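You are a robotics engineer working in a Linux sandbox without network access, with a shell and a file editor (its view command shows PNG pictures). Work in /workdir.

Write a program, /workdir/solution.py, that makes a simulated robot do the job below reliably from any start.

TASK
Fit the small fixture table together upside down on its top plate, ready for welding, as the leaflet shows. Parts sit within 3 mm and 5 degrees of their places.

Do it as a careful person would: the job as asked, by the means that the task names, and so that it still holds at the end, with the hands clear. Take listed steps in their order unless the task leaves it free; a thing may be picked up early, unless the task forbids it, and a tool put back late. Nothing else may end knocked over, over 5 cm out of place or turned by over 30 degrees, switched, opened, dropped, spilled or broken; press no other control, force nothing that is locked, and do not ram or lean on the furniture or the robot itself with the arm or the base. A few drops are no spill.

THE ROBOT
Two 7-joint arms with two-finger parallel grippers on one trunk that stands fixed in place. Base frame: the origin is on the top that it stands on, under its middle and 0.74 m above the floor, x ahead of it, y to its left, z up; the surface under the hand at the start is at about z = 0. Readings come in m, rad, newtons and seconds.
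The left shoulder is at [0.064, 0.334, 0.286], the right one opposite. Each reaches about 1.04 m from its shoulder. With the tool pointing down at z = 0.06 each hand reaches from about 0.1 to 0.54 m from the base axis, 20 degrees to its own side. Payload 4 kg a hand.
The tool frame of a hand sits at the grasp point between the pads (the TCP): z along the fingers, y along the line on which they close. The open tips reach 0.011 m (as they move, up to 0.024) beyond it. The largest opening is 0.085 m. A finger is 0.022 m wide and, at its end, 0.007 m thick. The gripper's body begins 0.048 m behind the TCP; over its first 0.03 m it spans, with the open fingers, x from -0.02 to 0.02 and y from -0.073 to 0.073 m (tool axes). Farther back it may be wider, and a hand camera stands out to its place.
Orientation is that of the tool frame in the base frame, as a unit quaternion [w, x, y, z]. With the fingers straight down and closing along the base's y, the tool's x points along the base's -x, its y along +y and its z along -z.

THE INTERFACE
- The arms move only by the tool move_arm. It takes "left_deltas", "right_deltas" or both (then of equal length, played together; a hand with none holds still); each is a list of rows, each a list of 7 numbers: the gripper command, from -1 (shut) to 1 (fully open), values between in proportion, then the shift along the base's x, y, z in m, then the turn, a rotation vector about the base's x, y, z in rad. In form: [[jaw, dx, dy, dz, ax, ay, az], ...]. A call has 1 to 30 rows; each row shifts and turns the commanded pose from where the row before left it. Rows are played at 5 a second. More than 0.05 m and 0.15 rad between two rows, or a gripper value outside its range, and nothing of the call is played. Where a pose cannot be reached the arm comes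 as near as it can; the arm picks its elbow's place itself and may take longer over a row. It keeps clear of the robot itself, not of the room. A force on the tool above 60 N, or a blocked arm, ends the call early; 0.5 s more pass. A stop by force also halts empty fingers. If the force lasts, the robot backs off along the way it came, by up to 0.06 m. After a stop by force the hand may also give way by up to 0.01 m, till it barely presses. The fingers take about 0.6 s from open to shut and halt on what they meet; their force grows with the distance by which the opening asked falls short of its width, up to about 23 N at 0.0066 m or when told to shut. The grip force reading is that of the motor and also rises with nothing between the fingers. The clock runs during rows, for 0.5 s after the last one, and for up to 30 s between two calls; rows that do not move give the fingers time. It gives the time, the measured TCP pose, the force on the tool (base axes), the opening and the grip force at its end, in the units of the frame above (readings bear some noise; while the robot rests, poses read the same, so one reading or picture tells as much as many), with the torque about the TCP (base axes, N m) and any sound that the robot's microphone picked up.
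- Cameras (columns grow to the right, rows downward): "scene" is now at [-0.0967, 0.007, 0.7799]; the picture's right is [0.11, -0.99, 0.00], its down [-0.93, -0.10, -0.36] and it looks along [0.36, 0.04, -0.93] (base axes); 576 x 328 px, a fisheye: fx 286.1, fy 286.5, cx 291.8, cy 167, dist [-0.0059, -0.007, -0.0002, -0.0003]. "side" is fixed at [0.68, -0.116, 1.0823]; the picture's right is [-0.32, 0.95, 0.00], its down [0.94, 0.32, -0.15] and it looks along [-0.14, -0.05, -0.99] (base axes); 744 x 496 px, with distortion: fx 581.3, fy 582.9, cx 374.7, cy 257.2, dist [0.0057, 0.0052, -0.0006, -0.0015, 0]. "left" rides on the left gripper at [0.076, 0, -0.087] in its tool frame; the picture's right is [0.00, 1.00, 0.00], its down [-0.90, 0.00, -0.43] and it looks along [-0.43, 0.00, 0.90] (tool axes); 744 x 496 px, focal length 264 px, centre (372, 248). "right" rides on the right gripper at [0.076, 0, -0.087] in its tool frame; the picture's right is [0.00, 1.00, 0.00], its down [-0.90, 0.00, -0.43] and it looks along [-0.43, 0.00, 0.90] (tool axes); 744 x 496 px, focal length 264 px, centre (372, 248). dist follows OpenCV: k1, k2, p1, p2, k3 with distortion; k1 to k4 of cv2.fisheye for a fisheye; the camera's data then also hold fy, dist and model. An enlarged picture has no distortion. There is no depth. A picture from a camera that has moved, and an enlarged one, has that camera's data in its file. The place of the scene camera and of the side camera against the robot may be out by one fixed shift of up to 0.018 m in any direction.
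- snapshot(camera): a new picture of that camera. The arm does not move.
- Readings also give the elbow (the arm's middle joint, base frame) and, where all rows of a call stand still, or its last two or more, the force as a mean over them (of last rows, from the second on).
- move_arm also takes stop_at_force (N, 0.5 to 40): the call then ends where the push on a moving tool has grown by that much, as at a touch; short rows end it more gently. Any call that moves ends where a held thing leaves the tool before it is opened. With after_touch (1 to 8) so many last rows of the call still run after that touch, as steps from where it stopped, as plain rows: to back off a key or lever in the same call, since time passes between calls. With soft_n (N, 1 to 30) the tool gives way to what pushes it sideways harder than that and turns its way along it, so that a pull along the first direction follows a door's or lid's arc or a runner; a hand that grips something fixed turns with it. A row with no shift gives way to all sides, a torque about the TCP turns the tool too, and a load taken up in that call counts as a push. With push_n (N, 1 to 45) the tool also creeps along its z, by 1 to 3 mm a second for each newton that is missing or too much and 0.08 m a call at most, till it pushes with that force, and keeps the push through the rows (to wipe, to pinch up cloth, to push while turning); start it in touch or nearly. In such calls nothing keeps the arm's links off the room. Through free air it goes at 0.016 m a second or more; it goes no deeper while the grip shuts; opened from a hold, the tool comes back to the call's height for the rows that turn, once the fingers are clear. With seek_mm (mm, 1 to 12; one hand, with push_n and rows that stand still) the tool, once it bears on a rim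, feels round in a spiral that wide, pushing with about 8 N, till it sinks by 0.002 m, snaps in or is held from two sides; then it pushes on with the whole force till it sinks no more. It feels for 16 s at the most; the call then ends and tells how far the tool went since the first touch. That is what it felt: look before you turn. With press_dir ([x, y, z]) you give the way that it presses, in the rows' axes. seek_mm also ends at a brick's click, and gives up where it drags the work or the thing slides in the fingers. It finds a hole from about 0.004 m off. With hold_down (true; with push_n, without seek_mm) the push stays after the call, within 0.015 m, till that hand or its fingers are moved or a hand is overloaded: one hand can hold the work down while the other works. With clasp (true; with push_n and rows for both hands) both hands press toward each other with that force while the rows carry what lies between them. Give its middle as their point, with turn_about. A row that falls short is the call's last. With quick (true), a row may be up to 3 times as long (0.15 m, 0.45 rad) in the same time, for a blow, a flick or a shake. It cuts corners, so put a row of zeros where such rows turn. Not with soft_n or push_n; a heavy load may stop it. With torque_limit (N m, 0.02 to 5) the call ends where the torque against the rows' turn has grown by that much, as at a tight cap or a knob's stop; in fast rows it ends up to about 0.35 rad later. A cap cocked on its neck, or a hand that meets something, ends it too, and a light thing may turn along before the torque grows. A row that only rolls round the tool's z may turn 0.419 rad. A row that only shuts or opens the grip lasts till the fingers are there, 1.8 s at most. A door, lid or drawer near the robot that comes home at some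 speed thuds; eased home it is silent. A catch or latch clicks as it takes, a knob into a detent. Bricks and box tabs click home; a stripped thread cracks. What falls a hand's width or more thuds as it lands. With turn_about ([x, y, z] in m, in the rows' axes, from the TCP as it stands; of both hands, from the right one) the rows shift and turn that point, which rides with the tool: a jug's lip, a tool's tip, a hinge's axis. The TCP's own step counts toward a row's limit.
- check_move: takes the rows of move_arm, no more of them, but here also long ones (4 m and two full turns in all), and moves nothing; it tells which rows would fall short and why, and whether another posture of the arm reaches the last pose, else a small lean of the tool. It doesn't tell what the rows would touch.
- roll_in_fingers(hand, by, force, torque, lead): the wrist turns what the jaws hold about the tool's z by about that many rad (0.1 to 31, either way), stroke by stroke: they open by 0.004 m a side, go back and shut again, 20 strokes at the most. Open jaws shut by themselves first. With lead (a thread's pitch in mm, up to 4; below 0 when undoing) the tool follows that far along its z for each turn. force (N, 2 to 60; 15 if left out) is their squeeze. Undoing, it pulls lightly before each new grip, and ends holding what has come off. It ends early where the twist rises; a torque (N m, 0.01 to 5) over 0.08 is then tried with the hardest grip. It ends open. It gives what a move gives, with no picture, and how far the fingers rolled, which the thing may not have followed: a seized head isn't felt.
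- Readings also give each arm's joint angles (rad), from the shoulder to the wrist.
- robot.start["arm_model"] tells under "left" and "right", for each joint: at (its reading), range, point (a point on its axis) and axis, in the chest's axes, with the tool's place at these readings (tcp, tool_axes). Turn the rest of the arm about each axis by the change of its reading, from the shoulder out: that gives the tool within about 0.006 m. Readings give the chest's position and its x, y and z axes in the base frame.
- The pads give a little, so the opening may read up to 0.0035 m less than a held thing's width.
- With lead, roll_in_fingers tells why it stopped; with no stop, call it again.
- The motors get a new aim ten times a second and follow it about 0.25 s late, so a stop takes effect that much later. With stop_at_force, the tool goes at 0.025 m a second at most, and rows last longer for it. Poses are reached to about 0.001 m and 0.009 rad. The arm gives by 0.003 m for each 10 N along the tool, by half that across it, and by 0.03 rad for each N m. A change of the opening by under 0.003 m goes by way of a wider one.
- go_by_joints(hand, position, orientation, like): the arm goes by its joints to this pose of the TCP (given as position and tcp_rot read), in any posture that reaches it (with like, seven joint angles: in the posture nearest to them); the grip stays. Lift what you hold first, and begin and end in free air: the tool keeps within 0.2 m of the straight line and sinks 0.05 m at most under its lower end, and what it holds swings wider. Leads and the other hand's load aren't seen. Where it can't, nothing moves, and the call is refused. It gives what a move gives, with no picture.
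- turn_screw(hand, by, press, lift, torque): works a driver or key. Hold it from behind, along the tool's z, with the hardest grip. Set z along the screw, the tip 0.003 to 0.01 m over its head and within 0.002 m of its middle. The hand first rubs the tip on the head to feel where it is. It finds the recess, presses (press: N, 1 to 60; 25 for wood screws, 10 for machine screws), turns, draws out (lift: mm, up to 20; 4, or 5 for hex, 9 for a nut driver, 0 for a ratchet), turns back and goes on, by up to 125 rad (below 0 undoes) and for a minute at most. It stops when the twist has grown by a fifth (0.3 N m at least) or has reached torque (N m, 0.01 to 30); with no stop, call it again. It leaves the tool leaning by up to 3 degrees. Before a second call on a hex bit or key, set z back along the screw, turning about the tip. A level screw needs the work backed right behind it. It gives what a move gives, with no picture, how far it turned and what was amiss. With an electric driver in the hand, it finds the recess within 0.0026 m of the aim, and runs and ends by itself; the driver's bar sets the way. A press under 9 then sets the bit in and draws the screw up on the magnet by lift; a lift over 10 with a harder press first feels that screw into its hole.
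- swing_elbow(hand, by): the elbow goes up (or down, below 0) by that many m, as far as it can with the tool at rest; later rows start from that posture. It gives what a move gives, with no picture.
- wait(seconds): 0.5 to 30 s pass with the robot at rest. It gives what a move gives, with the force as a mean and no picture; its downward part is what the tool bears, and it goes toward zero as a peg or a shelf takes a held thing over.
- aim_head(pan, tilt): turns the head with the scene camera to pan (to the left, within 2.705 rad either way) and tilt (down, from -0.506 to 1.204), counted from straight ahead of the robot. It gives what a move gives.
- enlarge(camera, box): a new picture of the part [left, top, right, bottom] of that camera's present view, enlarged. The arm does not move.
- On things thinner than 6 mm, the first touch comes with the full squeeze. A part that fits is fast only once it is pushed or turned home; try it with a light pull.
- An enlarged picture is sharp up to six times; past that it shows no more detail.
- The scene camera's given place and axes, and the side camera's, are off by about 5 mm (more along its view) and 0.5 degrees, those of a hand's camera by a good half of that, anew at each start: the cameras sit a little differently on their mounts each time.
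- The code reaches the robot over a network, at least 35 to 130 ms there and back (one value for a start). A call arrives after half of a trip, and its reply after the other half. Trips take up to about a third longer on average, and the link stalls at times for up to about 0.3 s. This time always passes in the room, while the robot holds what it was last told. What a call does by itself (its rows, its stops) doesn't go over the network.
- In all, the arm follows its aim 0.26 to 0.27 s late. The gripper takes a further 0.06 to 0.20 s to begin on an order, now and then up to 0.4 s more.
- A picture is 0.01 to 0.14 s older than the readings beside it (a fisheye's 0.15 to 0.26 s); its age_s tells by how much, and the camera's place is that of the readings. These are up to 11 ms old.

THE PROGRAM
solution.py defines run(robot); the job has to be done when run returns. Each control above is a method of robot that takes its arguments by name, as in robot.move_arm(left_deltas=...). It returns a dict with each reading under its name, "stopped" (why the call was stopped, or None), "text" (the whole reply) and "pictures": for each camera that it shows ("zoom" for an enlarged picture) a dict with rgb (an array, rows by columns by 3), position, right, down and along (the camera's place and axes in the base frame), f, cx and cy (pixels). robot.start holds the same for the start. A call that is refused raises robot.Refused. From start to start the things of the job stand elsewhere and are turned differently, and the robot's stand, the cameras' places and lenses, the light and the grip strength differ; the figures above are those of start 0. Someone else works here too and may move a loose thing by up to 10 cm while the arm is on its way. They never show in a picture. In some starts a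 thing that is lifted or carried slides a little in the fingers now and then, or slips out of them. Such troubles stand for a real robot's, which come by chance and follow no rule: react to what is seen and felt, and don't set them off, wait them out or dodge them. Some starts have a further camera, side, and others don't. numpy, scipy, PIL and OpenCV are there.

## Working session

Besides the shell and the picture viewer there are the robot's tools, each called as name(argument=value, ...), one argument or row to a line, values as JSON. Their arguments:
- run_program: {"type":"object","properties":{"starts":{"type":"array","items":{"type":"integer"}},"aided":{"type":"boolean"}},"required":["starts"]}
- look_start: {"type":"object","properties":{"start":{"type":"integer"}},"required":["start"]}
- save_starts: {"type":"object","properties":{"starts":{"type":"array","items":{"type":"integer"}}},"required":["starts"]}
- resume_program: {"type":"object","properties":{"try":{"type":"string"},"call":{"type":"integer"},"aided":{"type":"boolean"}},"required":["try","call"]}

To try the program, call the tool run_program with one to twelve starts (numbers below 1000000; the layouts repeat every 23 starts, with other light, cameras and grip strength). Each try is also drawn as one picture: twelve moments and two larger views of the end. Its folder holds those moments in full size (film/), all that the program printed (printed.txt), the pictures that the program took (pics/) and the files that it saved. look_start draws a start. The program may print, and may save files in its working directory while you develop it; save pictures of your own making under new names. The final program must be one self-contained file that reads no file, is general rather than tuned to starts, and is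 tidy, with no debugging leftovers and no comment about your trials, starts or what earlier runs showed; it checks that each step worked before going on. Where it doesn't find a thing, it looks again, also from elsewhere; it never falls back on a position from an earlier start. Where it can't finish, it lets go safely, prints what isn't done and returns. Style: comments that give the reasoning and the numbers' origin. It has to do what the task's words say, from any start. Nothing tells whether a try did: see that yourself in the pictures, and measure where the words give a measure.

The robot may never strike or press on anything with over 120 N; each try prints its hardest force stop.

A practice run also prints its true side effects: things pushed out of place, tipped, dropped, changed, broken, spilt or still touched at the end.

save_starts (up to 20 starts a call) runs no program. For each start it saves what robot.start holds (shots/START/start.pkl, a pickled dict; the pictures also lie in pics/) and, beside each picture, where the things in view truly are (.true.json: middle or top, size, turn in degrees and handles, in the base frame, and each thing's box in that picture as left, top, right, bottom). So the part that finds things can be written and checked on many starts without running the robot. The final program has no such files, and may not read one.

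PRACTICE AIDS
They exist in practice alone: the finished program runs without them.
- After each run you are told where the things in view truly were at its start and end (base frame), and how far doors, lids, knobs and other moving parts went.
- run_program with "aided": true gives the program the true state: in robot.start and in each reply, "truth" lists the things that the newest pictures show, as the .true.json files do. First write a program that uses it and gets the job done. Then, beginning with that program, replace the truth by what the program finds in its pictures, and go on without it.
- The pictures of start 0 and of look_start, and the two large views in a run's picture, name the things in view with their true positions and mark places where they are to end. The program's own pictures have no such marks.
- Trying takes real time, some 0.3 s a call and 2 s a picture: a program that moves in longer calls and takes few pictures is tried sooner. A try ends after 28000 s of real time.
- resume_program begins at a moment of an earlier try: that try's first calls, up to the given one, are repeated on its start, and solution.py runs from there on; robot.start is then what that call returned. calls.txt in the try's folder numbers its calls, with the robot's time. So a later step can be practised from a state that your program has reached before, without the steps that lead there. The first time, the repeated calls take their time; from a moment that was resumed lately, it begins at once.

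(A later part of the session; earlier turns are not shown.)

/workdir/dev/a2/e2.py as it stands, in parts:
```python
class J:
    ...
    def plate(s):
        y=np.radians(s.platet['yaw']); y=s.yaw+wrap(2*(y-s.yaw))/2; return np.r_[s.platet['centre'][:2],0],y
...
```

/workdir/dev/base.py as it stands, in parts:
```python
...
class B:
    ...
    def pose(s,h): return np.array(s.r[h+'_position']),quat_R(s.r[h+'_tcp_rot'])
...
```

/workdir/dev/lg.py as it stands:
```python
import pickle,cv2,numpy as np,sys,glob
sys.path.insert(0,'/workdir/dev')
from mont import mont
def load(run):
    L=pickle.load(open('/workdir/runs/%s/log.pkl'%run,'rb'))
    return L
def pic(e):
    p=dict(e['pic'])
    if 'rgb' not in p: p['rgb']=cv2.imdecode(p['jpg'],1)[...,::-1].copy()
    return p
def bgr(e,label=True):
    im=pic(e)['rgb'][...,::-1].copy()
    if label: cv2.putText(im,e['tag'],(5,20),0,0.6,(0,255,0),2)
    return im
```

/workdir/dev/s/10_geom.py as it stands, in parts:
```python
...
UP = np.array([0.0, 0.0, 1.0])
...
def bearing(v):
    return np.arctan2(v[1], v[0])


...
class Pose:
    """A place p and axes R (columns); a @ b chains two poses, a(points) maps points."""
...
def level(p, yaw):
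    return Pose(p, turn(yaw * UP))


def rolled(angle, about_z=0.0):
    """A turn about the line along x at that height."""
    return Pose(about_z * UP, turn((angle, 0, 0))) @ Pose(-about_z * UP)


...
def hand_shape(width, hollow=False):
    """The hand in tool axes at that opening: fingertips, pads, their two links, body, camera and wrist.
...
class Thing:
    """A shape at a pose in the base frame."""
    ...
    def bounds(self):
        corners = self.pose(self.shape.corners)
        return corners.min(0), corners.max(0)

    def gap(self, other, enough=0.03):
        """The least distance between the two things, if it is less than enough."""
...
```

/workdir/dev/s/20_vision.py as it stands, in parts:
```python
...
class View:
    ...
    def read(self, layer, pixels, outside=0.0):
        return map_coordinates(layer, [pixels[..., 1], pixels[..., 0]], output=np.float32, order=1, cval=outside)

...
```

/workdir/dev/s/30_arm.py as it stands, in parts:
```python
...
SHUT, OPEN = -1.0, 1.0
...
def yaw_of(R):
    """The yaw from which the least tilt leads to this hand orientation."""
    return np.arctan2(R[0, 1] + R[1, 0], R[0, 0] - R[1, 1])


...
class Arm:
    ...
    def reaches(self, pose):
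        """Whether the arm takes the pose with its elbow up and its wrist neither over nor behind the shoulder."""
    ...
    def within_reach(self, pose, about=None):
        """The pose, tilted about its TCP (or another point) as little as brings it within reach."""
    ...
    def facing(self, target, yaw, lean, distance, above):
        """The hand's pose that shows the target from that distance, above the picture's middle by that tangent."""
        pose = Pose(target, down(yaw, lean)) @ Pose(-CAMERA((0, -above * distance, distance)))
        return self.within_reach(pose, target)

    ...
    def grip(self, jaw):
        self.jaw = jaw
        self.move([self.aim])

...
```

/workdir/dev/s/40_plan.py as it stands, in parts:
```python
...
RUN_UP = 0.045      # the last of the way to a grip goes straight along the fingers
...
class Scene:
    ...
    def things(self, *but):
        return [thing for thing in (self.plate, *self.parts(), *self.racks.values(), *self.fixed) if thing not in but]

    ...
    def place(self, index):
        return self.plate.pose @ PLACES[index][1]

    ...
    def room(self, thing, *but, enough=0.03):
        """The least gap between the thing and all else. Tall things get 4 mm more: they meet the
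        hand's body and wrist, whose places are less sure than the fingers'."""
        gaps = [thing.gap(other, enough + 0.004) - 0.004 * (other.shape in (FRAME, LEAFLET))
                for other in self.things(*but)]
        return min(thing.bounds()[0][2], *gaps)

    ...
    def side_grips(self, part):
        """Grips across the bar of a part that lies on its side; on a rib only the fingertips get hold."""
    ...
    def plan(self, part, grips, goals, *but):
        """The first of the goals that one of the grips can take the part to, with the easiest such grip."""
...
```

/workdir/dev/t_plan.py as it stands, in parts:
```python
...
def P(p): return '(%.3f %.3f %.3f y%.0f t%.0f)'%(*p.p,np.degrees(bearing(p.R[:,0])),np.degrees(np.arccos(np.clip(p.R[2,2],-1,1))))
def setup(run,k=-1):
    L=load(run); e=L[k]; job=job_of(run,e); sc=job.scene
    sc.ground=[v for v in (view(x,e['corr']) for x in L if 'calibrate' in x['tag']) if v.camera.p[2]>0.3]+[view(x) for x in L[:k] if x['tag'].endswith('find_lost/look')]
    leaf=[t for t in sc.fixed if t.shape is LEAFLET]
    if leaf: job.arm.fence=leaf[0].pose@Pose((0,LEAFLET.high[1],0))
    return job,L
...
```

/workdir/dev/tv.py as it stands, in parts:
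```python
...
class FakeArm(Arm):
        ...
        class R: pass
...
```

```bash
cd /workdir; sed -n 380,740p dev/s/50_job.py
```

```text
        """Adds a part of that shape in whatever way it lies: roughly from the view, then from both its sides.

        A middling match may have only one edge right, so it is looked at once more, and the others are tried too.
        """
        best, found = GOOD, None
        for pose in self.rough_poses(shape, view, around):
            for _ in range(2 if best < SURE else 0):
                match, part = self.lie_of(shape, pose, [view] + self.both_sides(pose, 0.15))
                if match > best:
                    best, found = match, part
                if not GOOD - 0.1 < match < SURE:
                    break
                pose = level(part.pose((0, 0, MIDDLE[shape])), bearing(part.pose.R[:, 0]))
        if found:
            self.note(found)
        return found

    def find_lost(self, around):
        """Searches for the parts that are missing, if any, outward from a point. What fell may have moved others."""
        scene = self.scene
        for target in self.stops(around):
            if len(scene.parts()) == len(PLACES):
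                return
            views = self.look_down(target)
            scene.ground += views
            self.track_plate(views)
            for check in (True, False):
                for view, shape in itertools.product(views, (FRAME, SHORT, LONG)):
                    while scene.missing(shape) and self.add_fallen(shape, view, target):
                        pass
                if check:
                    self.check_parts(views)

    def inspect(self, plan):
        """Measures the part from close by; tells whether it is still about where the plan has it.

        Where all stands in order, one view edge on will do. Else its neighbours are measured with it.
        """
        scene, part, before = self.scene, plan.part, plan.part.pose
        near = [other for other in scene.loose if other is not part and other.gap(part, 0.05) < 0.05]
        if all(map(scene.stands, [part, *near])) and not scene.missed(part):
            yaw = bearing(plan.grip.pose.R[:, 0])
            views = self.look(part.pose((0, 0, part.shape.high[2])), (yaw, yaw + np.pi), 0.2, 0.27, 0)
            if self.measure(part, views, STANDING[part.shape]) > GOOD:
                return np.linalg.norm(part.pose.p - before.p) < 0.01
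            part.pose = before
        views = self.both_sides(before)
        for other in near:
            pose = other.pose
            if self.measure(other, views, STANDING[other.shape] if scene.stands(other) else ANYHOW) < SURE:
                other.pose = pose
        if self.measure_anew(part, views):
            return np.linalg.norm(part.pose.p - before.p) < 0.01
        scene.forget(part)
        self.find_lost(before.p)
        return False

    # -- handling

    def check_hold(self):
        if self.held and self.arm.opening < self.held.shape.high[1]:        # half the part's thickness
            raise Dropped

    def note_grip(self, pose, tool):
        """Enters how a part at that pose lies in the hand, whose TCP was meant to be at tool in the part's axes.
        The pads centre and square the part; only the errors in their plane stay in the grip."""
        slip = (pose @ tool).inverse() @ self.arm.pose
        self.in_hand = (tool @ Pose(slip.p * (1, 0, 1), turn(rotvec(slip.R) * (0, 1, 0)))).inverse()

    def pick(self, part, grip):
        """Grips the part and eases it off its support; tells whether the fingers got there."""
        arm, start, take = self.arm, grip.start, grip.pose @ grip.tool
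        back = arm.within_reach(start @ Pose(-RUN_UP * UP))
        arm.jaw = jaw_for(grip.width)
        self.travel(back)
        if grip.kind == 'top' or part.shape is FRAME:
            blocked = arm.feel(start, 8)
        else:
            # The tips go down to what the rib lies on, then back by as much as they reach out in shutting.
            touched = arm.feel(start @ Pose(0.006 * UP), 4)
            depth = (start.inverse() @ arm.pose).p[2]
            blocked = depth < -0.002
            start = take = start @ Pose((depth - 0.0013 * touched) * UP)
            arm.move([take])
        if blocked:
            arm.move([back], step=0.015)
            return False
        if np.linalg.norm(take.p - start.p) > 0.001:    # the hand rises with the edge that it lifts
            for share in np.linspace(0.25, 1, 4):
                arm.jaw = jaw_for(grip.width + share * (LOOSE[part.shape] - grip.width))
                arm.move([start + share * (take.p - start.p + 0.004 * UP)])
        arm.grip(SHUT)
        across = 0.036 if grip.kind == 'side' and part.shape is not FRAME else 2 * part.shape.high[1]
        if arm.opening > across + 0.0025:       # it is askew, or something else is caught with it
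            self.let_go(grip.width)
            return False
        self.note_grip(grip.pose, grip.tool)
        self.scene.forget(part)
        self.held = part
        self.check_hold()
        way = grip.pose.R[:, 2] if grip.pose.R[2, 2] > 0.97 else UP     # out of a slot in the part's own plane
        lift = SKIM if part.shape is FRAME and self.scene.stands(part) else COMB_TOP + 0.004
        arm.move([arm.within_reach(arm.aim + lift * way)], step=0.008)
        self.check_hold()
        return True

    def drag(self, rib, grip, goal):
        """Draws a flat rib to the goal under the fingertips.

        Pressed with 14 N, over four times its weight, they hold it better than the bench does. It goes in stages,
        and no farther once it pulls more than friction explains (11 N), or the plate might come along.
        The fingers give by 2 mm before it follows. The arm gives too, so the hand is sent on by as much as
        it lags; that is taken back before it lifts off, or it would spring on.
        """
        arm, way = self.arm, goal.p - rib.pose.p
        arm.jaw = jaw_for(grip.width)
        self.travel(arm.within_reach(grip.start + RUN_UP * UP))
        if arm.feel(grip.start + -0.01 * UP, 4):
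            end = (goal @ grip.tool).p + 0.002 * unit(way)
            stages = np.linspace(arm.pose.p, end, 2 + int(np.linalg.norm(way) / 0.012))
            if all((arm.rub(p, 14) or arm.rub(p, 14)) and np.hypot(*arm.force[:2]) < 11 for p in stages):
                arm.rub(2 * end - arm.pose.p, 14)
            arm.rub(arm.pose.p, 14)
        arm.rise_to(arm.aim.p[2] + RUN_UP)
        # It may have stuck anywhere on the way; then it is not sent that way again.
        poses = [rib.pose + share * way for share in np.linspace(0, 1, 2 + int(np.linalg.norm(way) / 0.01))]
        if self.measure_from(poses, rib, self.both_sides(rib.pose + way / 2)) < GOOD:
            self.scene.forget(rib)
        elif (goal.p - rib.pose.p) @ unit(way) > 0.004:
            self.scene.snags.append(rib.pose + 0.006 * unit(way))

    def let_go(self, width):
        """Opens, and draws the fingers off along their length."""
        arm, self.held = self.arm, None
        arm.grip(jaw_for(width))
        arm.move([arm.within_reach(arm.aim @ Pose(-RUN_UP * UP))], step=0.02)

    def skim(self, goal):
        """Shifts the held part straight to the goal, if that way is clear, at a third of the usual speed.

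        A frame is tall and stands near the bench's edge, so it is lifted no more than it has to be.
        """
        scene, legs = self.scene, self.arm.legs(goal, 0, [])
        return all(scene.room(Thing(hand_shape(0.03), pose)) > 0.01
                   and scene.room(Thing(self.held.shape, pose @ self.in_hand + 0.003 * UP)) > SKIM
                   for pose in itertools.chain(*legs)) and self.arm.follow(legs, 1)

    def set_down(self, spot, width):
        """Lowers the held part onto the bench or a rack till it bears there."""
        part, tool = self.held, spot @ self.in_hand.inverse()
        if not (part.shape is FRAME and self.scene.stands(part) and self.skim(tool + SKIM * UP)):
            self.check_hold()
            self.travel(tool + SLACK * UP)
        self.arm.feel(tool + -0.004 * UP)
        self.check_hold()
        self.let_go(width)
        part.pose = spot
        self.scene.loose.append(part)

    def put_back(self):
        """Lifts the held part clear and stands it where it can wait; failing that, lowers it where it is."""
        arm, part = self.arm, self.held
        arm.rise_to(arm.aim.p[2] + max(ENTRY.values()) + SLACK)
        self.check_hold()
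        part.pose = arm.aim @ self.in_hand
        grip = Grip('top', 0, part.pose, self.in_hand.inverse(), arm.aim, WIDE[part.shape])
        plan = self.scene.plan(part, [grip], self.scene.homes(part))
        if plan:
            self.set_down(plan.goal, grip.width)
        else:
            self.lower()

    def lower(self):
        self.arm.feel(Pose(at_height(self.arm.aim.p, 0.02), self.arm.aim.R))
        self.let_go(self.arm.opening + 0.012)

    def hover(self, place):
        """Takes the held part over its place and measures the plate from there; tells whether the way down is free.

        If the plate is not made out, or has been moved, it is measured again from another height.
        """
        scene, shape = self.scene, self.held.shape
        for rise in (0.01, 0.07, 0.19, 0.04):
            before = scene.plate.pose
            self.travel(before @ place @ self.in_hand.inverse() + (max(ENTRY.values()) + SLACK + rise) * UP)
            if self.track_plate([self.arm.view()]) and np.linalg.norm(scene.plate.pose.p - before.p) < 0.005:
                tool = scene.plate.pose @ place @ self.in_hand.inverse()
                return scene.hand_fits(LOOSE[shape], tool + ENTRY[shape] * UP)
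        return False

    def seat(self, place, sure):
        """Lowers the held part into its place on the plate; tells whether it went in.

        sure: whether the part is level and at a known height in the fingers.
        """
        arm, scene, shape = self.arm, self.scene, self.held.shape
        for offsets in ((0,), (0, -0.0025, 0.0025), (0, -0.005, 0.005, -0.0075, 0.0075)):
            if not sure and self.hover(place):
                self.grip_anew(place)
            if not self.hover(place):
                return False
            tool = scene.plate.pose @ place @ self.in_hand.inverse()
            self.travel(tool + (ENTRY[shape] + SLACK + 0.003) * UP)
            arm.feel(tool + (ENTRY[shape] + 0.003) * UP)
            if any(self.work_in(tool + offset * heading(yaw_of(tool.R))) for offset in offsets):
                return True
            sure = False
        return False

    def work_in(self, tool):
        """Down to the first touch, then round and round under a light push till the part sinks.

        Slots and notches leave half a millimetre to either side, less than the hand can be sure of.
        After each round the middle moves to where the hand really was, which yields to whatever guides
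        the part. Sideways the hand is the softer, so it goes farther that way; at 6 N of push the
        friction is well under the 10 N that would drag the plate.
        """
        arm, axes, middle = self.arm, turn(yaw_of(tool.R) * UP), tool.p

        def home():
            self.check_hold()
            return arm.pose.p[2] < tool.p[2] + 0.0012       # a tab on the plate is 4 mm higher

        def sink():
            arm.feel(Pose(at_height(arm.aim.p, tool.p[2] - 0.003), tool.R))
            return home()

        self.check_hold()
        arm.own_up()
        arm.move([Pose(at_height(p, arm.aim.p[2] + 0.0015), tool.R) for p in (arm.aim.p, middle)], step=0.002)
        if sink():
            return True
        sizes = [1, 1.6]
        while sizes:
            size, top, reached = sizes.pop(0), arm.pose.p[2], []
            for step in ((0, 0.0017, 0), (-0.0012, 0, 0), (0, -0.0017, 0), (0.0012, 0, 0)):
                before = arm.pose.p[2]
                arm.rub(middle + size * axes @ step, 6)
                if home() or (arm.pose.p[2] < before - 0.0015 and sink()):
                    return True
                reached.append(arm.pose.p)
            middle = np.mean(reached, axis=0)
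            if arm.pose.p[2] < top - 0.002:     # it has got past one edge and stands on the next
                sizes = [1, 1.6]
        return self.caught(middle, axes[:, 0])

    def caught(self, middle, along):
        """Whether the held part is in its slots though the hand is too high, as after a slide in the fingers.

        Lifted by 1 mm, a part that stands on top moves lengthwise freely; one in its slots gives
        some 6 N for each mm past their play, either way.
        """
        arm, forces = self.arm, []
        arm.own_up()
        centre = Pose(at_height(middle, arm.aim.p[2] + 0.001), arm.aim.R)
        for shift in (-0.0016, 0.0016):
            arm.move([centre + shift * along] * 3)
            forces.append(arm.force @ along)
        arm.move([centre])
        arm.rub(middle, 10)
        self.check_hold()
        return forces[0] - forces[1] > 4

    def grip_anew(self, place):
        """Stands the part beside its place, where it rests level at a known height, and grips it afresh."""
        arm, shape = self.arm, self.held.shape
        inward = -np.sign((place.R.T @ place.p)[1])
        rest = self.scene.plate.pose @ place @ Pose((REST[shape][0], REST[shape][1] * inward, ENTRY[shape]))
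        tool = self.in_hand.inverse()
        tool = Pose(at_height(tool.p, GRIP[shape][2]), tool.R)
        self.travel(rest @ tool + (SLACK + 0.012) * UP)
        arm.feel(rest @ tool + -0.004 * UP)
        self.check_hold()
        rest += at_height(arm.pose.p - rest(tool.p), 0)        # it stands where the hand really came down
        arm.grip(jaw_for(LOOSE[shape]))
        arm.move([rest @ tool], step=0.005)
        arm.grip(SHUT)
        self.note_grip(rest, tool)
        arm.rise_to(arm.aim.p[2] + SLACK)
        self.check_hold()

    def advance(self, plan, index):
        """Makes one move toward filling that place, and checks what came of it."""
        scene, part = self.scene, plan.part
        to_plate = self.at_place(Thing(part.shape, plan.goal), index)
        plan = self.inspect(plan) and scene.plan(part, scene.grips(part, plan.grip.kind), [plan.goal])
        if not plan:
            return
        sure, misses = scene.stands(part) and plan.grip.tool.p[2] <= GRIP[part.shape][2], scene.misses
        scene.misses = misses + [(plan.grip.kind, part.pose)]
        if plan.grip.kind == 'face':
            self.drag(part, plan.grip, plan.goal)
        elif self.pick(part, plan.grip):
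            scene.misses = misses
            if not to_plate:
                self.set_down(plan.goal, plan.grip.width)
                return
            if self.seat(scene.plate.pose.inverse() @ plan.goal, sure):
                self.let_go(WIDE[part.shape] - 0.005)
                scene.fitted[index], part.pose = part, scene.place(index)
            else:
                self.put_back()
            self.check_work()

    def plan_for(self, index):
        """The next move. While none is found, fallen parts are sought afresh and less room is asked for.
        None if that search shows the place to be filled."""
        scene = self.scene
        for scene.spare in SPARE:
            plan = scene.next_plan(index)
            if plan:
                return plan
            scene.misses = []
            for part in [part for part in scene.loose if not (scene.stands(part) or scene.covered(part))]:
                scene.forget(part)
                self.find_lost(part.pose.p)
            self.find_lost(scene.plate.pose.p)
            if index in scene.fitted:
                return None
        raise GiveUp(f'no {PLACES[index][0].name} is found that can be gripped')

    def assemble(self):
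        scene, arm = self.scene, self.arm
        for _ in range(60):     # ten parts, and room for mishaps
            self.find_lost(arm.pose.p)      # one that is not found may lie under another: the work goes on
            if len(scene.fitted) == len(PLACES):
                return
            index = min(set(range(len(PLACES))) - set(scene.fitted))
            try:
                plan = self.plan_for(index)
                if plan:
                    self.advance(plan, index)
            except Dropped:
                self.held = None
                arm.own_up()
                arm.rise_to(arm.aim.p[2] + 0.06)
            except NoWay:
                if self.held:
                    self.lower()
        raise GiveUp('too many tries have failed')

    def withdraw(self):
        """Sets down what is still held, and takes the hand clear."""
        if self.held:
            self.lower()
        self.arm.rise_to(HIGH)


def run(robot):
    job = Job(robot)
    try:
        job.survey()
        job.assemble()
        print('All ten parts are seen at their places.')
    except (GiveUp, robot.Refused) as reason:
        fitted = job.scene.fitted if job.scene else {}
        left = [shape.name for index, (shape, _) in enumerate(PLACES) if index not in fitted]
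        print(f'Not done: {reason}. Not fitted: {", ".join(left)}.')
    finally:
        if job.arm:
            job.withdraw()
```

```bash
cd /workdir; cat dev/tr.sh; cat dev/s/90_dev.py; ls runs | tail -12; ls runs/037_start23 | head; wc -l runs/037_start23/*.txt
```

```text
#!/bin/bash
# tr.sh RUN from to
awk -v a=$2 -v b=$3 '{ n=substr($3,2)+0 } n>=a && n<=b' /workdir/runs/$1/trace.txt | grep -v "picture\|> both\|> check_parts\|elbow\|> over_pl\|> let_go\|> advance\|> inspect" | sed 's/  */ /g' | cut -d' ' -f4- | cut -c1-${4:-170}


# ================= development recorder (never part of the final file) =================
import pickle, sys, traceback, functools, time as _time
np.set_printoptions(precision=1, suppress=True, linewidth=200)
_out = open('trace.txt', 'w')
_S = dict(t=0, depth=0, truth=[], n=0, pics=[], hist=[], stack=[], job=None, r=None, last={}, notes=[])
_SH = {'long rib': LONG, 'short rib': SHORT, 'red leg frame': FRAME}
_HOOK = globals().get('_HOOK')
def _log(*a): print('%6.1f c%.0f #%d' % (_S['t'], _time.process_time(), _S['n']), ' ' * _S['depth'], *a, file=_out, flush=True)
def _vs(th):
    c = [t for t in _S['truth'] if _SH.get(t['name'], PLATE if 'plate' in t['name'] else LEAFLET if 'leaf' in t['name'] else None) is th.shape]
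    if not c: return ''
    t = min(c, key=lambda t: np.linalg.norm(t['centre'] - th.pose.p)); y = np.radians(t['yaw'])
    d = turn(-y * UP) @ (th.pose.p - t['centre']) * 1e3
    return 'vs truth %s yaw %.1f tilt %.1f/%s' % (d, np.degrees(wrap(2 * (bearing(th.pose.R[:, 0]) - y)) / 2), np.degrees(np.arccos(min(1, th.pose.R[2, 2]))), t['tilt'])
def _f(v):
    if isinstance(v, Thing): return '%s@%s' % (v.shape.name, _f(v.pose))
    if isinstance(v, Shape): return v.name
    if isinstance(v, Plan): return 'PLAN %s %s goal %s' % (_f(v.part), _f(v.grip), _f(v.goal))
    if isinstance(v, Grip): return '[%s cost %.2f tool-tilt %.0f roll %.0f]' % (v.kind, v.cost, np.degrees(np.arccos(-v.start.R[2, 2])), np.degrees(np.arcsin(v.pose.R[2, 1])))
    if isinstance(v, Pose): return '(%.4f %.4f %.4f y%.1f t%.0f)' % (*v.p, np.degrees(bearing(v.R[:, 0])), np.degrees(np.arccos(np.clip(v.R[2, 2], -1, 1))))
    if isinstance(v, (float, np.floating)): return '%.2f' % v
    if isinstance(v, np.ndarray) and v.shape == (3,): return '[%.3f %.3f %.3f]' % tuple(v)
    if isinstance(v, tuple) and len(v) < 5: return ' '.join(map(_f, v))
    if isinstance(v, (bool, np.bool_, int, np.integer)) or v is None: return str(v)
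    if isinstance(v, list): return 'x%d' % len(v)
    return '.'
class _Robot:
    def __init__(s, robot): s._r = robot; s.start = robot.start; s.Refused = robot.Refused; _S['truth'] = robot.start.get('truth') or []
    def __getattr__(s, name):
        def call(**kw):
            job = _S['job']
            if _HOOK and name == 'move_arm': kw = _HOOK(job, kw) or kw
            try: r = getattr(s._r, name)(**kw)
            except s.Refused as e: _log('REFUSED', name, e); raise
            _S['n'] += 1; _S['t'] = r.get('time', _S['t']); _S['truth'] = r.get('truth') or _S['truth']
            read = {k: v for k, v in r.items() if k not in ('pictures', 'arm_model')}
            if 'left_position' in r: _S['r'] = read
            _S['hist'].append((name, list(_S['stack']), read))
            for t in r.get('truth') or []:
                if 'plate' in t['name'] or 'leaf' in t['name']:
                    o = _S['last'].get(t['name'], t); _S['last'][t['name']] = t
                    if np.linalg.norm(np.subtract(o['centre'], t['centre'])) > 0.0015: _log('MOVED', t['name'], o['centre'], t['centre'], o['yaw'], t['yaw'])
            if name in ('snapshot', 'enlarge'):
                p = dict(r['pictures'][kw['camera'] if name == 'snapshot' else 'zoom'])
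                p['jpg'] = cv2.imencode('.jpg', p.pop('rgb')[..., ::-1], [cv2.IMWRITE_JPEG_QUALITY, 96, cv2.IMWRITE_JPEG_SAMPLING_FACTOR, cv2.IMWRITE_JPEG_SAMPLING_FACTOR_444])[1]
                st = dict(corr=job.arm.correction, things=[(t.shape.name, t.pose.p, t.pose.R) for t in job.scene.things()],
                          racks={k.name: (t.pose.p, t.pose.R) for k, t in job.scene.racks.items()},
                          fitted={k: (t.pose.p, t.pose.R) for k, t in job.scene.fitted.items()},
                          held=job.held and (job.held.shape.name, job.in_hand.p, job.in_hand.R)) if job and job.scene else {}
                _S['pics'].append(dict(tag='/'.join(_S['stack'][-3:]), n=_S['n'], cam=kw['camera'], pic=p, read=_S['r'], truth=r.get('truth'), **st))
                _log('picture', len(_S['pics']) - 1)
            elif name == 'swing_elbow': _log('  elbow', kw['by'], r[kw['hand'] + '_elbow'], np.array(r[kw['hand'] + '_position']) * 1e3 - job.arm.aim.p * 1e3, r.get('stopped') or '')
            elif name == 'check_move':
                if 'short' in r['text'] or _S['n'] < 12: _log('  CHECK', r['text'][:170])
            elif name == 'wait' and job and job.arm:
                e = np.array(r[job.arm.side + '_position']) - job.arm.aim.p
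                if np.linalg.norm(e) > 0.0015: _log('  rest error', e * 1e3)
            elif name == 'go_by_joints': _log('  by joints', np.array(kw['like']), r.get('stopped') or '')
            elif name == 'move_arm' and job and job.arm:
                a = job.arm; h = a.side; p = np.array(r[h + '_position']); opts = {k: v for k, v in kw.items() if 'deltas' not in k and k != 'press_dir'}
                ex = [l for l in r['text'].split('\n') if 'short' in l or 'sound' in l or 'heard' in l or 'left the' in l]
                if opts or r['stopped'] or ex or 'caught' in _S['stack'] or np.linalg.norm(p - a.aim.p) > 0.006 and len(kw.get(h + '_deltas', ())) < 30:
                    _log('  move', list(opts), 'pos-aim', turn(-yaw_of(a.aim.R) * UP) @ (p - a.aim.p) * 1e3, 'z %.1f' % (p[2] * 1e3), 'F', turn(-yaw_of(a.aim.R) * UP) @ r[h + '_contact_force'], 'o %.1f' % (r[h + '_opening'] * 1e3), (r['stopped'] or '')[:40], [l[:90] for l in ex] or '')
            return r
        return call
def _trace(cls, name):
    fn = getattr(cls, name)
    @functools.wraps(fn)
    def w(self, *a, **k):
        if cls is Job: _S['job'] = self
        job = _S['job']; quiet = name == 'find_lost' and len(self.scene.parts()) == len(PLACES) or name in ('measure', 'measure_anew', 'track_plate', 'doubted', 'rough_poses', 'lie_of', 'next_plan', 'plan_for', 'route', 'add_standing', 'look', 'travel', 'note'); c0 = _time.process_time()
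        if not quiet: _log('>', name, *map(_f, a))
        _S['depth'] += 1; _S['stack'].append(name)
        try: r = fn(self, *a, **k)
        except Exception as e: _log('!', name, repr(e), [(t['centre'], t['yaw'], t['tilt']) for t in _S['truth'] if job.held and _SH.get(t['name']) is job.held.shape] if name in ('advance',) else ''); raise
        finally: _S['depth'] -= 1; _S['stack'].pop()
        cpu = _time.process_time() - c0
        if name == 'measure':
            if 'measure_anew' in _S['stack']: pass
            elif r > (0.5 if 'lie_of' not in _S['stack'] else 2) or 'inspect' in _S['stack'][-1:] or 'check_parts' in _S['stack'][-1:]: _log('<', name, _f(float(r)), _f(a[0]), _vs(a[0]), _f(_S.get('match')))
        elif name == 'measure_anew': _log('<', name, _f(r), _f(a[0]), _vs(a[0]))
        elif name == 'doubted':
            if r: _log('<', name, r, _f(a[0]), _f(_S.get('match')), _f(_S.get('fitted')), _vs(a[0]))
        elif name == 'track_plate': _log('<', name, _f(r), _f(_S.get('match')), _f(self.scene.plate), _vs(self.scene.plate))
        elif name == 'route':
            if r is None or cpu > 1.5 or len(r) > 3: _log('<', name, r and 'legs %d height %.3f' % (len(r), r[1][0].p[2]), 'cpu %.1f' % cpu)
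        elif name == 'next_plan': _log('<', name, _f(r), 'cpu %.1f' % cpu)
        elif name == 'look':
            if not r: _log('<', name, 'NO VIEW', *map(_f, a))
        elif name == 'lie_of': _log('<', name, _f(r), _vs(r[1]), 'cpu %.1f' % cpu)
        elif name == 'note': _log('<', name, _f(a[0]), 'loose' if a[0] in self.scene.loose else 'fitted')
        elif name == 'survey': _log('<', name, [t.shape.name[:2] for t in self.scene.loose], [_f(t) + _vs(t) for t in self.scene.fixed if t.shape is LEAFLET], self.arm.correction * 1e3)
        elif name in ('work_in', 'caught', 'grip_anew', 'pick'): _log('<', name, _f(r), self.held and _vs(Thing(self.held.shape, self.arm.pose @ self.in_hand)))
        elif r is not None and name not in ('head_view', 'both_sides', 'over_plate', 'plan_for'): _log('<', name, _f(r), 'cpu %.1f' % cpu if cpu > 1.5 else '')
        return r
    setattr(cls, name, w)
for _n in [n for n, f in vars(Job).items() if callable(f) and n[0] != '_' and n not in ('check_hold', 'note_grip', 'crosswise', 'stops', 'at_place', 'measure_from')]: _trace(Job, _n)
for _n in ('next_plan', 'route'): _trace(Scene, _n)
_fit = fit
def fit(*a, **k):
    r = _fit(*a, **k); _S['match'] = tuple(map(float, r)); _S['fitted'] = a[0].pose; return r
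_run = run
def run(robot):
    try: _run(_Robot(robot))
    except Exception: _log(traceback.format_exc()); print('CRASH', traceback.format_exc()[-300:])
    finally:
        _log('END'); pickle.dump(_S['pics'], open('log.pkl', 'wb')); pickle.dump(_S['hist'], open('hist.pkl', 'wb'))
036_start14
036_start22
036_start3
036_start7
037_start1
037_start12
037_start16
037_start19
037_start23
037_start30
037_start31
037_start5
pics
printed.txt
solution.py
trace.txt
    1 runs/037_start23/printed.txt
  944 runs/037_start23/trace.txt
  945 total
```

```bash
cd /workdir; cat dev/tv.py; cat dev/t_case2.py; cat dev/hook_drop.py
```

```text
import sys,time; sys.path.insert(0,'/workdir/dev')
from lg import *
for f in sorted(glob.glob('/workdir/dev/s/[0-8]*.py')): exec(compile(open(f).read(),f,'exec'))
np.set_printoptions(precision=2,suppress=True,linewidth=170)
SH={'long rib':LONG,'short rib':SHORT,'red leg frame':FRAME}
BY={'long rib':LONG,'short rib':SHORT,'leg frame':FRAME,'plate':PLATE,'leaflet':LEAFLET}
def view(e,corr=None):
    if corr is None: corr=e.get('corr',np.zeros(6))
    return View(pic(e),np.zeros(6) if e['cam']=='scene' else corr,None if e['cam']=='scene' else e['read'][e['cam']+'_opening'])
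def known(e): return [Thing(BY[n],Pose(p,R)) for n,p,R in e['things'] if n in BY]
def tthing(t):
    return Thing(SH.get(t['name'],PLATE),level(t['centre'] if t['name'] in SH else [*t['centre'][:2],0.0025],np.radians(t['yaw'])))
def draw(v,things,others=(),z=1):
    im=np.clip(v.rgb[...,::-1],0,255).astype('u1'); im[v.clear==0]=im[v.clear==0]//2+60
    im=cv2.resize(im,None,fx=z,fy=z,interpolation=cv2.INTER_CUBIC)
    for t in things:
        point,normal,rim,_=v.outline(t,[o for o in others if o is not t],t.shape in (LONG,SHORT)); pixel,found=v.seek(t,point,normal,rim,0); u=v.project(t.pose(point))
        ok=found&(np.abs(((u-pixel)*normal).sum(1))<1)
        for q,o in zip(u,ok): cv2.circle(im,tuple(np.int32(((q+.5)*z-.5)*16)),14,(0,255,0) if o else (255,0,255),-1,cv2.LINE_AA,4)
    return im
def diff(t,tt):
    d=tt.pose.inverse()@t.pose
    if d.R[0,0]<0: d=d@level((0,0,0),np.pi)
    return np.r_[d.p*1e3,np.degrees(rotvec(d.R))]
def calib(L):
    return next(e['corr'] for e in L if 'corr' in e and e['corr'].any())
class FakeArm(Arm):
    def __init__(s,start,side,read=None):
        class R: pass
        r=R(); r.start=start; Arm.__init__(s,r,side)
        if read: s.take(read); s.aim=s.pose
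def scene_of(run,e):
    """A Scene as the program believed it at that picture."""
    n=int(run.split('start')[1]); st=pickle.load(open('/workdir/shots/%d/start.pkl'%(n if n<25 else n%23),'rb'))
    arm=FakeArm(st,e['cam'],e['read']); arm.correction=e['corr']
    T=known(e); sc=Scene(arm,T[0]); sc.fixed+=[t for t in T if t.shape is LEAFLET]
    for k,(p,R) in e['racks'].items(): sc.racks[BY[k]]=Thing(RACK[BY[k]],Pose(p,R))
    for t in T:
        if t.shape in (LONG,SHORT,FRAME):
            i=next((i for i,(p,R) in e['fitted'].items() if np.allclose(p,t.pose.p)),None)
            if i is None: sc.loose.append(t)
            else: sc.fitted[i]=t
    return sc
def job_of(run,e):
    j=Job(None); j.scene=scene_of(run,e); j.arm=j.scene.arm; return j
def vs(th,truth):
    c=[t for t in truth if SH.get(t['name']) is th.shape]; t=min(c,key=lambda t:np.linalg.norm(t['centre']-th.pose.p)); y=np.radians(t['yaw'])
    return np.r_[turn(-y*UP)@(th.pose.p-t['centre'])*1e3,np.degrees(wrap(2*(bearing(th.pose.R[:,0])-y))/2),np.degrees(np.arccos(min(1,th.pose.R[2,2])))-t['tilt']]
exec(open('/workdir/dev/t_plan.py').read().split("if __name__")[0])
run,n,until=sys.argv[1],int(sys.argv[2]),int(sys.argv[3])
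L=load(run); k=min(i for i,e in enumerate(L) if e['n']>n)
job,L=setup(run,k); sc=job.scene
if len(sys.argv)>4: exec(sys.argv[4])
print([(p.shape.name[:2],P(p.pose)) for p in sc.loose],sorted(sc.fitted)); play(sc,until)
_D = dict(rng=None, left=4, seen=None)
_P = {'long rib': 0.33, 'short rib': 0.33, 'leg frame': 0.6}
def _HOOK(job, kw):
    """Practice only: opens the fingers for a moment somewhere along a carry."""
    if not job or not job.held or 'travel' not in _S['stack'] or len(kw) > 1: return
    if _D['rng'] is None: _D['rng'] = np.random.default_rng(int(abs(job.robot.start['left_position'][0] + job.robot.start['left_elbow'][1]) * 1e4))
    if _D['seen'] is job.in_hand or 'grip_anew' in _S['stack']: return
    _D['seen'] = job.in_hand; key = list(kw)[0]; rows = [list(r) for r in kw[key]]; rng = _D['rng']
    frame = job.held.shape is FRAME
    if len(rows) < 5 or _D['left'] <= (0 if frame and len(job.scene.fitted) >= 8 else 1) or rng.random() > _P[job.held.shape.name]: return
    _D['left'] -= 1; r = int(rng.integers(1, min(17, len(rows) - 1)))
    for row in rows[r:r + 3]: row[0] = float(jaw_for(0.05 if frame else 0.022))
    _log('HOOK', job.held.shape.name[:5], '%d/%d' % (r, len(rows)))
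    if len(rows) < 30: rows = (rows[:r + 3] + [[-1.0] + [0.0] * 6] * 3)[:30]
    return {key: rows}
```

```bash
cd /workdir; cat runs/037_start23/printed.txt; grep -n "route None" runs/037_start23/trace.txt | head -3; L=$(grep -n "route None" runs/037_start23/trace.txt | head -1 | cut -d: -f1); sed -n "$((L-22)),$((L+3))p" runs/037_start23/trace.txt | sed 's/  */ /g' | cut -c1-200; ls runs/037_start23/pics | tail -6; cat dev/t_plan.py | head -40
```

```text
Not done: no leg frame is found that can be gripped. Not fitted: leg frame.
466: 613.8 c98 #454      < route None cpu 6.2
467: 613.8 c104 #454      < route None cpu 6.1
468: 613.8 c110 #454      < route None cpu 6.2
 552.2 c78 #435 < add_fallen leg frame@(0.2793 -0.0602 0.0468 y62.3 t105) cpu 9.4
 552.2 c78 #435 > check_parts x1
 552.2 c80 #435 < next_plan PLAN leg frame@(0.2793 -0.0602 0.0468 y62.3 t105) [side cost 1.60 tool-tilt 16 roll -75] goal (0.2193 -0.0902 0.0575 y-104.8 t0) cpu 2.2
 552.2 c80 #435 > advance PLAN leg frame@(0.2793 -0.0602 0.0468 y62.3 t105) [side cost 1.60 tool-tilt 16 roll -75] goal (0.2193 -0.0902 0.0575 y-104.8 t0) 9
 552.2 c80 #435 > inspect PLAN leg frame@(0.2793 -0.0602 0.0468 y62.3 t105) [side cost 1.60 tool-tilt 16 roll -75] goal (0.2193 -0.0902 0.0575 y-104.8 t0)
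 552.2 c80 #435 > both_sides (0.2793 -0.0602 0.0468 y62.3 t105)
 569.8 c80 #438 rest error [-1.7 1.5 0.6]
 569.8 c80 #439 picture 60
 573.5 c80 #442 rest error [-0.4 1.9 0.1]
 573.5 c80 #443 picture 61
 573.5 c84 #443 < measure_anew True leg frame@(0.2794 -0.0603 0.0470 y62.3 t105) vs truth [ 1.3 -0.9 0. ] yaw 0.3 tilt 104.8/104
 573.5 c84 #443 < inspect True cpu 3.9
 573.5 c85 #443 > pick leg frame@(0.2794 -0.0603 0.0470 y62.3 t105) [side cost 1.60 tool-tilt 16 roll -75]
 584.1 c85 #446 move ['stop_at_force'] pos-aim [0.6 1.5 0.6] z 45.7 F [-0.3 -0.6 0.2] o 50.9 
 586.3 c85 #448 < pick True vs truth [ 1.4 -0. 0.2] yaw 0.4 tilt 104.7/104
 586.3 c85 #448 > set_down (0.2193 -0.0902 0.0575 y-104.8 t0) 0.05
 586.3 c92 #448 < route legs 5 height 0.247 cpu 7.1
 610.9 c92 #452 move ['stop_at_force'] pos-aim [-0.8 -1.3 4.2] z 100.2 F [ 0. 0.5 -4.5] o 30.2 stopped in row 8 (right hand): the force 
 610.9 c92 #452 > let_go 0.05
 613.8 c92 #454 < next_plan PLAN leg frame@(0.2193 -0.0902 0.0575 y-104.8 t0) [top cost 0.00 tool-tilt 0 roll 0] goal (0.3314 -0.1378 0.0628 y45.2 t0) cpu 0.0
 613.8 c92 #454 > advance PLAN leg frame@(0.2193 -0.0902 0.0575 y-104.8 t0) [top cost 0.00 tool-tilt 0 roll 0] goal (0.3314 -0.1378 0.0628 y45.2 t0) 9
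 613.8 c92 #454 > inspect PLAN leg frame@(0.2193 -0.0902 0.0575 y-104.8 t0) [top cost 0.00 tool-tilt 0 roll 0] goal (0.3314 -0.1378 0.0628 y45.2 t0)
 613.8 c98 #454 < route None cpu 6.2
 613.8 c104 #454 < route None cpu 6.1
 613.8 c110 #454 < route None cpu 6.2
 613.8 c117 #454 < route None cpu 6.6
478_right.json
478_right.png
483_right.json
483_right.png
487_right.json
487_right.png
exec(open('/workdir/dev/tv.py').read())
def P(p): return '(%.3f %.3f %.3f y%.0f t%.0f)'%(*p.p,np.degrees(bearing(p.R[:,0])),np.degrees(np.arccos(np.clip(p.R[2,2],-1,1))))
def setup(run,k=-1):
    L=load(run); e=L[k]; job=job_of(run,e); sc=job.scene
    sc.ground=[v for v in (view(x,e['corr']) for x in L if 'calibrate' in x['tag']) if v.camera.p[2]>0.3]+[view(x) for x in L[:k] if x['tag'].endswith('find_lost/look')]
    leaf=[t for t in sc.fixed if t.shape is LEAFLET]
    if leaf: job.arm.fence=leaf[0].pose@Pose((0,LEAFLET.high[1],0))
    return job,L
def play(sc,until=4,quiet=False):
    out=[]
    for n in range(30):
        idx=min(set(range(11))-set(sc.fitted))
        if idx>=until: return True,out
        c0=time.process_time(); pl=sc.next_plan(idx)
        if not pl: out.append('NO PLAN %d'%idx); quiet or print('  NO PLAN',idx,'cpu %.1f'%(time.process_time()-c0)); return False,out
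        part=pl.part; fit_=np.linalg.norm(pl.goal.p-sc.place(idx).p)<0.001
        out.append(pl.grip.kind+('!' if fit_ else ''))
        quiet or print('  ',idx,part.shape.name,P(part.pose),pl.grip.kind,'cost %.1f'%pl.grip.cost,'->','PLACE' if fit_ else P(pl.goal),'cpu %.1f'%(time.process_time()-c0),flush=True)
        sc.forget(part); part.pose=pl.goal
        if fit_: sc.fitted[idx]=part
        else: sc.loose.append(part)
    return False,out
if __name__=='__main__':
  for run in sys.argv[1:]:
    job,L=setup(run); sc=job.scene; print(run,[P(p.pose) for p in sc.parts(LONG)],sc.missing(LONG))
    if sc.missing(LONG):
        v=[view(x) for x in L[-3:]]; pose=job.rough_poses(LONG,v[0],sc.plate.pose.p)[0]; job.note(job.lie_of(LONG,pose,v)[1])
    play(sc)
```

```bash
cd /workdir; ls -d runs/*_start46 runs/*_start23 runs/*_start0; ls runs/028_start46; tail -22 runs/037_start23/trace.txt | sed 's/  */ /g' | cut -c1-200; grep -v "route None\|NO VIEW" runs/037_start23/trace.txt | sed -n '466,500p' | sed 's/  */ /g' | cut -c1-160
```

```text
runs/012_start0
runs/013_start0
runs/018_start0
runs/019_start0
runs/020_start0
runs/021_start23
runs/022_start23
runs/028_start46
runs/031_start46
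runs/033_start0
runs/036_start0
runs/037_start23
calls.txt
film
film.png
hist.pkl
log.pkl
pics
printed.txt
solution.py
trace.txt
 613.8 c1863 #454 > look_down [0.541 -0.438 0.000]
 613.8 c1870 #454 < route None cpu 7.1
 613.8 c1878 #454 < route None cpu 8.0
 613.8 c1883 #454 < route None cpu 5.4
 613.8 c1891 #454 < route None cpu 7.7
 613.8 c1896 #454 < route None cpu 5.3
 613.8 c1904 #454 < route None cpu 7.8
 613.8 c1909 #454 < route None cpu 5.1
 613.8 c1917 #454 < route None cpu 7.5
 613.8 c1922 #454 < route None cpu 5.5
 613.8 c1930 #454 < route None cpu 7.9
 613.8 c1936 #454 < route None cpu 6.1
 613.8 c1944 #454 < route None cpu 8.4
 613.8 c1951 #454 < route None cpu 6.7
 613.8 c1960 #454 < route None cpu 9.2
 613.8 c1960 #454 < look NO VIEW [0.541 -0.438 0.000] 0.79 -2.35 0.20 0.38
 613.8 c1960 #454 < look_down x0 cpu 97.6
 613.8 c1960 #454 < track_plate False 0.87 0.82 0.91 plate@(0.4160 -0.2219 0.0028 y135.2 t0) vs truth [-0.6 -2.2 -0.2] yaw 0.2 tilt 0.0/0
 613.8 c1960 #454 > check_parts x0
 613.8 c1960 #454 ! plan_for GiveUp('no leg frame is found that can be gripped') 
 613.8 c1960 #454 ! assemble GiveUp('no leg frame is found that can be gripped') 
 613.8 c1960 #454 > withdraw
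 613.8 c137 #454 > both_sides (0.2193 -0.0902 0.0575 y-104.8 t0)
 613.8 c243 #454 < measure_anew False leg frame@(0.2193 -0.0902 0.0575 y-104.8 t0) vs truth [ 1.8 1.8 -0.5] yaw 0.2 tilt 0.0/0
 613.8 c243 #454 > find_lost [0.219 -0.090 0.058]
 613.8 c243 #454 > look_down [0.219 -0.090 0.000]
 613.8 c282 #454 < look_down x0 cpu 38.5
 613.8 c282 #454 < track_plate False 0.87 0.82 0.91 plate@(0.4160 -0.2219 0.0028 y135.2 t0) vs truth [-0.6 -2.2 -0.2] yaw 0.2 tilt 0.0/0
 613.8 c282 #454 > check_parts x0
 613.8 c282 #454 > look_down [0.469 -0.090 0.000]
 613.8 c324 #454 < look_down x0 cpu 42.2
 613.8 c324 #454 < track_plate False 0.87 0.82 0.91 plate@(0.4160 -0.2219 0.0028 y135.2 t0) vs truth [-0.6 -2.2 -0.2] yaw 0.2 tilt 0.0/0
 613.8 c324 #454 > check_parts x0
 613.8 c324 #454 > look_down [0.344 0.126 0.000]
 613.8 c368 #454 < look_down x0 cpu 44.6
 613.8 c368 #454 < track_plate False 0.87 0.82 0.91 plate@(0.4160 -0.2219 0.0028 y135.2 t0) vs truth [-0.6 -2.2 -0.2] yaw 0.2 tilt 0.0/0
 613.8 c368 #454 > check_parts x0
 613.8 c368 #454 > look_down [0.094 0.126 0.000]
 613.8 c377 #454 < look_down x0 cpu 8.5
 613.8 c377 #454 < track_plate False 0.87 0.82 0.91 plate@(0.4160 -0.2219 0.0028 y135.2 t0) vs truth [-0.6 -2.2 -0.2] yaw 0.2 tilt 0.0/0
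 613.8 c377 #454 > check_parts x0
 613.8 c377 #454 > look_down [-0.031 -0.090 0.000]
 613.8 c390 #454 < look_down x0 cpu 12.7
 613.8 c390 #454 < track_plate False 0.87 0.82 0.91 plate@(0.4160 -0.2219 0.0028 y135.2 t0) vs truth [-0.6 -2.2 -0.2] yaw 0.2 tilt 0.0/0
 613.8 c390 #454 > check_parts x0
 613.8 c390 #454 > look_down [0.094 -0.307 0.000]
 613.8 c416 #454 < look_down x0 cpu 26.4
 613.8 c416 #454 < track_plate False 0.87 0.82 0.91 plate@(0.4160 -0.2219 0.0028 y135.2 t0) vs truth [-0.6 -2.2 -0.2] yaw 0.2 tilt 0.0/0
 613.8 c416 #454 > check_parts x0
 613.8 c416 #454 > look_down [0.344 -0.307 0.000]
 613.8 c456 #454 < look_down x0 cpu 40.4
 613.8 c456 #454 < track_plate False 0.87 0.82 0.91 plate@(0.4160 -0.2219 0.0028 y135.2 t0) vs truth [-0.6 -2.2 -0.2] yaw 0.2 tilt 0.0/0
 613.8 c456 #454 > check_parts x0
 613.8 c456 #454 < inspect False cpu 364.6
 613.8 c456 #454 > find_lost [0.157 -0.103 0.101]
 613.8 c456 #454 > look_down [0.157 -0.103 0.000]
 613.8 c494 #454 < look_down x0 cpu 37.6
```

```bash
cd /workdir; cat > /tmp/t23.py <<'E'
exec(open('/workdir/dev/t_plan.py').read().split("if __name__")[0])
job,L=setup('036_start0',-1); sc=job.scene; arm=job.arm
print(sorted(sc.fitted), [P(p.pose) for p in sc.loose], P(sc.plate.pose))
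# take out the frame nearest the robot
k=min((8,9),key=lambda i:np.linalg.norm(sc.place(i).p-[0.3314,-0.1378,0.06])); fr=sc.fitted.pop(k); sc.loose.append(fr)
best=None
for r in (105,-105):
    fr.pose=level((0.2794,-0.0603,0.0470),np.radians(62.3))@rolled(np.radians(r))
    gs=[g for g in sc.side_grips(fr)]
    pl=sc.plan(fr,gs,[level((0.2193,-0.0902,0.0575),np.radians(-104.8))])
    print(r,pl and (pl.grip.cost,P(pl.goal),P(pl.goal@pl.grip.tool)))
    if pl: best=pl
pl=best; fr.pose=pl.goal
put=pl.goal@pl.grip.tool; arm.aim=arm.pose=arm.within_reach(put@Pose(-RUN_UP*UP)); arm.opening=0.051; arm.jaw=OPEN
print('aim',arm.aim.p,arm.aim.R[:,2],'reach',arm.reaches(arm.aim), 'yaw',yaw_of(arm.aim.R))
hand=hand_shape(0.085)
def who(pose): 
    t=Thing(hand,pose); return [(o.shape.name,round(t.gap(o,0.03)*1e3,1)) for o in sc.things() if t.gap(o,0.03)<0.03], round(t.bounds()[0][2]*1e3)
print(who(arm.aim))
goal=arm.facing(fr.pose((0,0,0.0575)),bearing(fr.pose.R[:,0]),0.2,0.27,0)
for h in (0.15,0.3,0.44):
    legs=arm.legs(goal,h,[])
    for i,leg in enumerate(legs):
        print(h,i,[round(sc.room(Thing(hand,p),enough=0.01)*1e3) for p in leg])
    print(who(legs[1][0]), legs[1][0].R[:,2], arm.reaches(legs[1][0]))
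E
OMP_NUM_THREADS=1 timeout 500 python /tmp/t23.py
```

```text
[0, 1, 2, 3, 4, 5, 6, 7, 8, 9] [] (0.413 -0.224 0.003 y135 t0)
105 None
-105 (np.float64(1.6), '(0.219 -0.090 0.058 y-105 t0)', '(0.204 -0.112 0.100 y-99 t90)')
aim [ 0.16 -0.1   0.1 ] [ 0.97 -0.21 -0.15] reach True yaw -1.1460852231480052
([('leg frame', np.float64(25.4)), ('post', np.float64(0.0))], 36)
0.15 0 [0, 0, 0, 0, 0, 0, 0]
0.15 1 [0, 0, 0, 0, 0, 0, 0, 0, 0, 0, 0, 0, 0, 0, 0, 0, 0, 0, 0, 0, 9, 10, 10, 10, 10, 10, 10, 10, 10, 10, 10, 10, 10, 10, 10, 10, 10, 10, 10, 10, 10, 10, 10, 10, 10, 10, 10, 10, 10, 10, 10, 10, 10, 10, 10, 10, 10, 10, 10, 10, 10, 10, 10, 10, 10, 10, 10, 10, 10, 10, 10, 10, 10, 10, 10, 10, 10, 10, 10, 10, 10, 10, 10, 10, 10, 10, 10, 10, 10, 10, 10, 10, 10, 10, 10, 10, 10, 10, 10, 10, 10, 10, 10, 10, 10, 10, 10, 10, 10, 10, 10, 10, 10, 10, 10, 10, 10, 10, 10, 10, 10, 10, 10, 10, 10, 10, 10, 10, 10, 10, 10, 10, 10, 10, 10, 10, 10, 10, 10, 10, 10, 10, 10, 10, 10, 10, 10, 10, 10, 10, 10, 10, 10, 10, 10, 10, 10, 10, 10, 10, 10, 10, 10, 10, 10, 10]
0.15 2 [10, 10, 10, 10]
([('post', np.float64(0.0))], 86) [ 0.97 -0.21 -0.15] True
0.3 0 [0, 0, 0, 0, 0, 0, 0, 0, 0, 0, 0, 0, 0, 0, 0, 0]
0.3 1 [0, 0, 0, 0, 0, 0, 0, 0, 0, 0, 0, 0, 0, 0, 0, 0, 0, 0, 0, 0, 8, 10, 10, 10, 10, 10, 10, 10, 10, 10, 10, 10, 10, 10, 10, 10, 10, 10, 10, 10, 10, 10, 10, 10, 10, 10, 10, 10, 10, 10, 10, 10, 10, 10, 10, 10, 10, 10, 10, 10, 10, 10, 10, 10, 10, 10, 10, 10, 10, 10, 10, 10, 10, 10, 10, 10, 10, 10, 10, 10, 10, 10, 10, 10, 10, 10, 10, 10, 10, 10, 10, 10, 10, 10, 10, 10, 10, 10, 10, 10, 10, 10, 10, 10, 10, 10, 10, 10, 10, 10, 10, 10, 10, 10, 10, 10, 10, 10, 10, 10, 10, 10, 10, 10, 10, 10, 10, 10, 10, 10, 10, 10, 10, 10, 10, 10, 10, 10, 10, 10, 10, 10, 10, 10, 10, 10, 10, 10, 10, 10, 10, 10, 10, 10, 10, 10, 10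, 10, 10, 10, 10, 10, 10, 10, 10, 10]
0.3 2 [10, 10, 10, 10]
([('post', np.float64(0.0))], 236) [ 0.97 -0.21 -0.15] True
0.44 0 [0, 0, 0, 0, 0, 0, 0, 0, 0, 0, 0, 0, 0, 0, 0, 0, 0, 0, 0, 0, 0, 0, 0, 0, 0]
0.44 1 [0, 0, 0, 0, 0, 0, 0, 0, 0, 0, 0, 0, 0, 0, 0, 0, 0, 0, 0, 0, 8, 10, 10, 10, 10, 10, 10, 10, 10, 10, 10, 10, 10, 10, 10, 10, 10, 10, 10, 10, 10, 10, 10, 10, 10, 10, 10, 10, 10, 10, 10, 10, 10, 10, 10, 10, 10, 10, 10, 10, 10, 10, 10, 10, 10, 10, 10, 10, 10, 10, 10, 10, 10, 10, 10, 10, 10, 10, 10, 10, 10, 10, 10, 10, 10, 10, 10, 10, 10, 10, 10, 10, 10, 10, 10, 10, 10, 10, 10, 10, 10, 10, 10, 10, 10, 10, 10, 10, 10, 10, 10, 10, 10, 10, 10, 10, 10, 10, 10, 10, 10, 10, 10, 10, 10, 10, 10, 10, 10, 10, 10, 10, 10, 10, 10, 10, 10, 10, 10, 10, 10, 10, 10, 10, 10, 10, 10, 10, 10, 10, 10, 10, 10, 10, 10, 10, 10, 10, 10, 10, 10, 10, 10, 10, 10, 10]
0.44 2 [10, 10, 10, 10, 10, 10, 10, 10, 10, 10, 10, 10, 10]
([('post', np.float64(0.0))], 376) [ 0.97 -0.21 -0.15] False
```

```bash
cd /workdir; grep -c "route None" runs/0{28,29,3}*/trace.txt | grep -v ":0"; grep -n "Dropped\|HOOK" runs/037_start31/trace.txt | sed 's/  */ /g' | cut -c1-220
```

```text
runs/033_start7/trace.txt:10
runs/037_start23/trace.txt:286
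159: 221.3 c34 #149 ! travel Dropped() 
160: 221.3 c34 #149 ! hover Dropped() 
161: 221.3 c34 #149 ! seat Dropped() 
162: 221.3 c34 #149 ! advance Dropped() [([0.811, 0.176, 0.02], -90.0, 90), ([0.45, 0.043, 0.021], 0.0, 0), ([0.45, 0.192, 0.021], 0.0, 0), ([0.45, 0.078, 0.021], 0.0, 0)]
190: 270.4 c50 #178 ! pick Dropped() 
191: 270.4 c50 #178 ! advance Dropped() [([0.832, 0.177, 0.02], -86.0, 90), ([0.45, 0.043, 0.021], 0.0, 0), ([0.45, 0.192, 0.021], 0.0, 0), ([0.45, 0.078, 0.021], 0.0, 0)]
220: 321.0 c69 #207 ! pick Dropped() 
221: 321.0 c69 #207 ! advance Dropped() [([0.85, 0.178, 0.014], -84.0, 90), ([0.45, 0.043, 0.021], 0.0, 0), ([0.45, 0.192, 0.021], 0.0, 0), ([0.45, 0.078, 0.021], 0.0, 0)]
```

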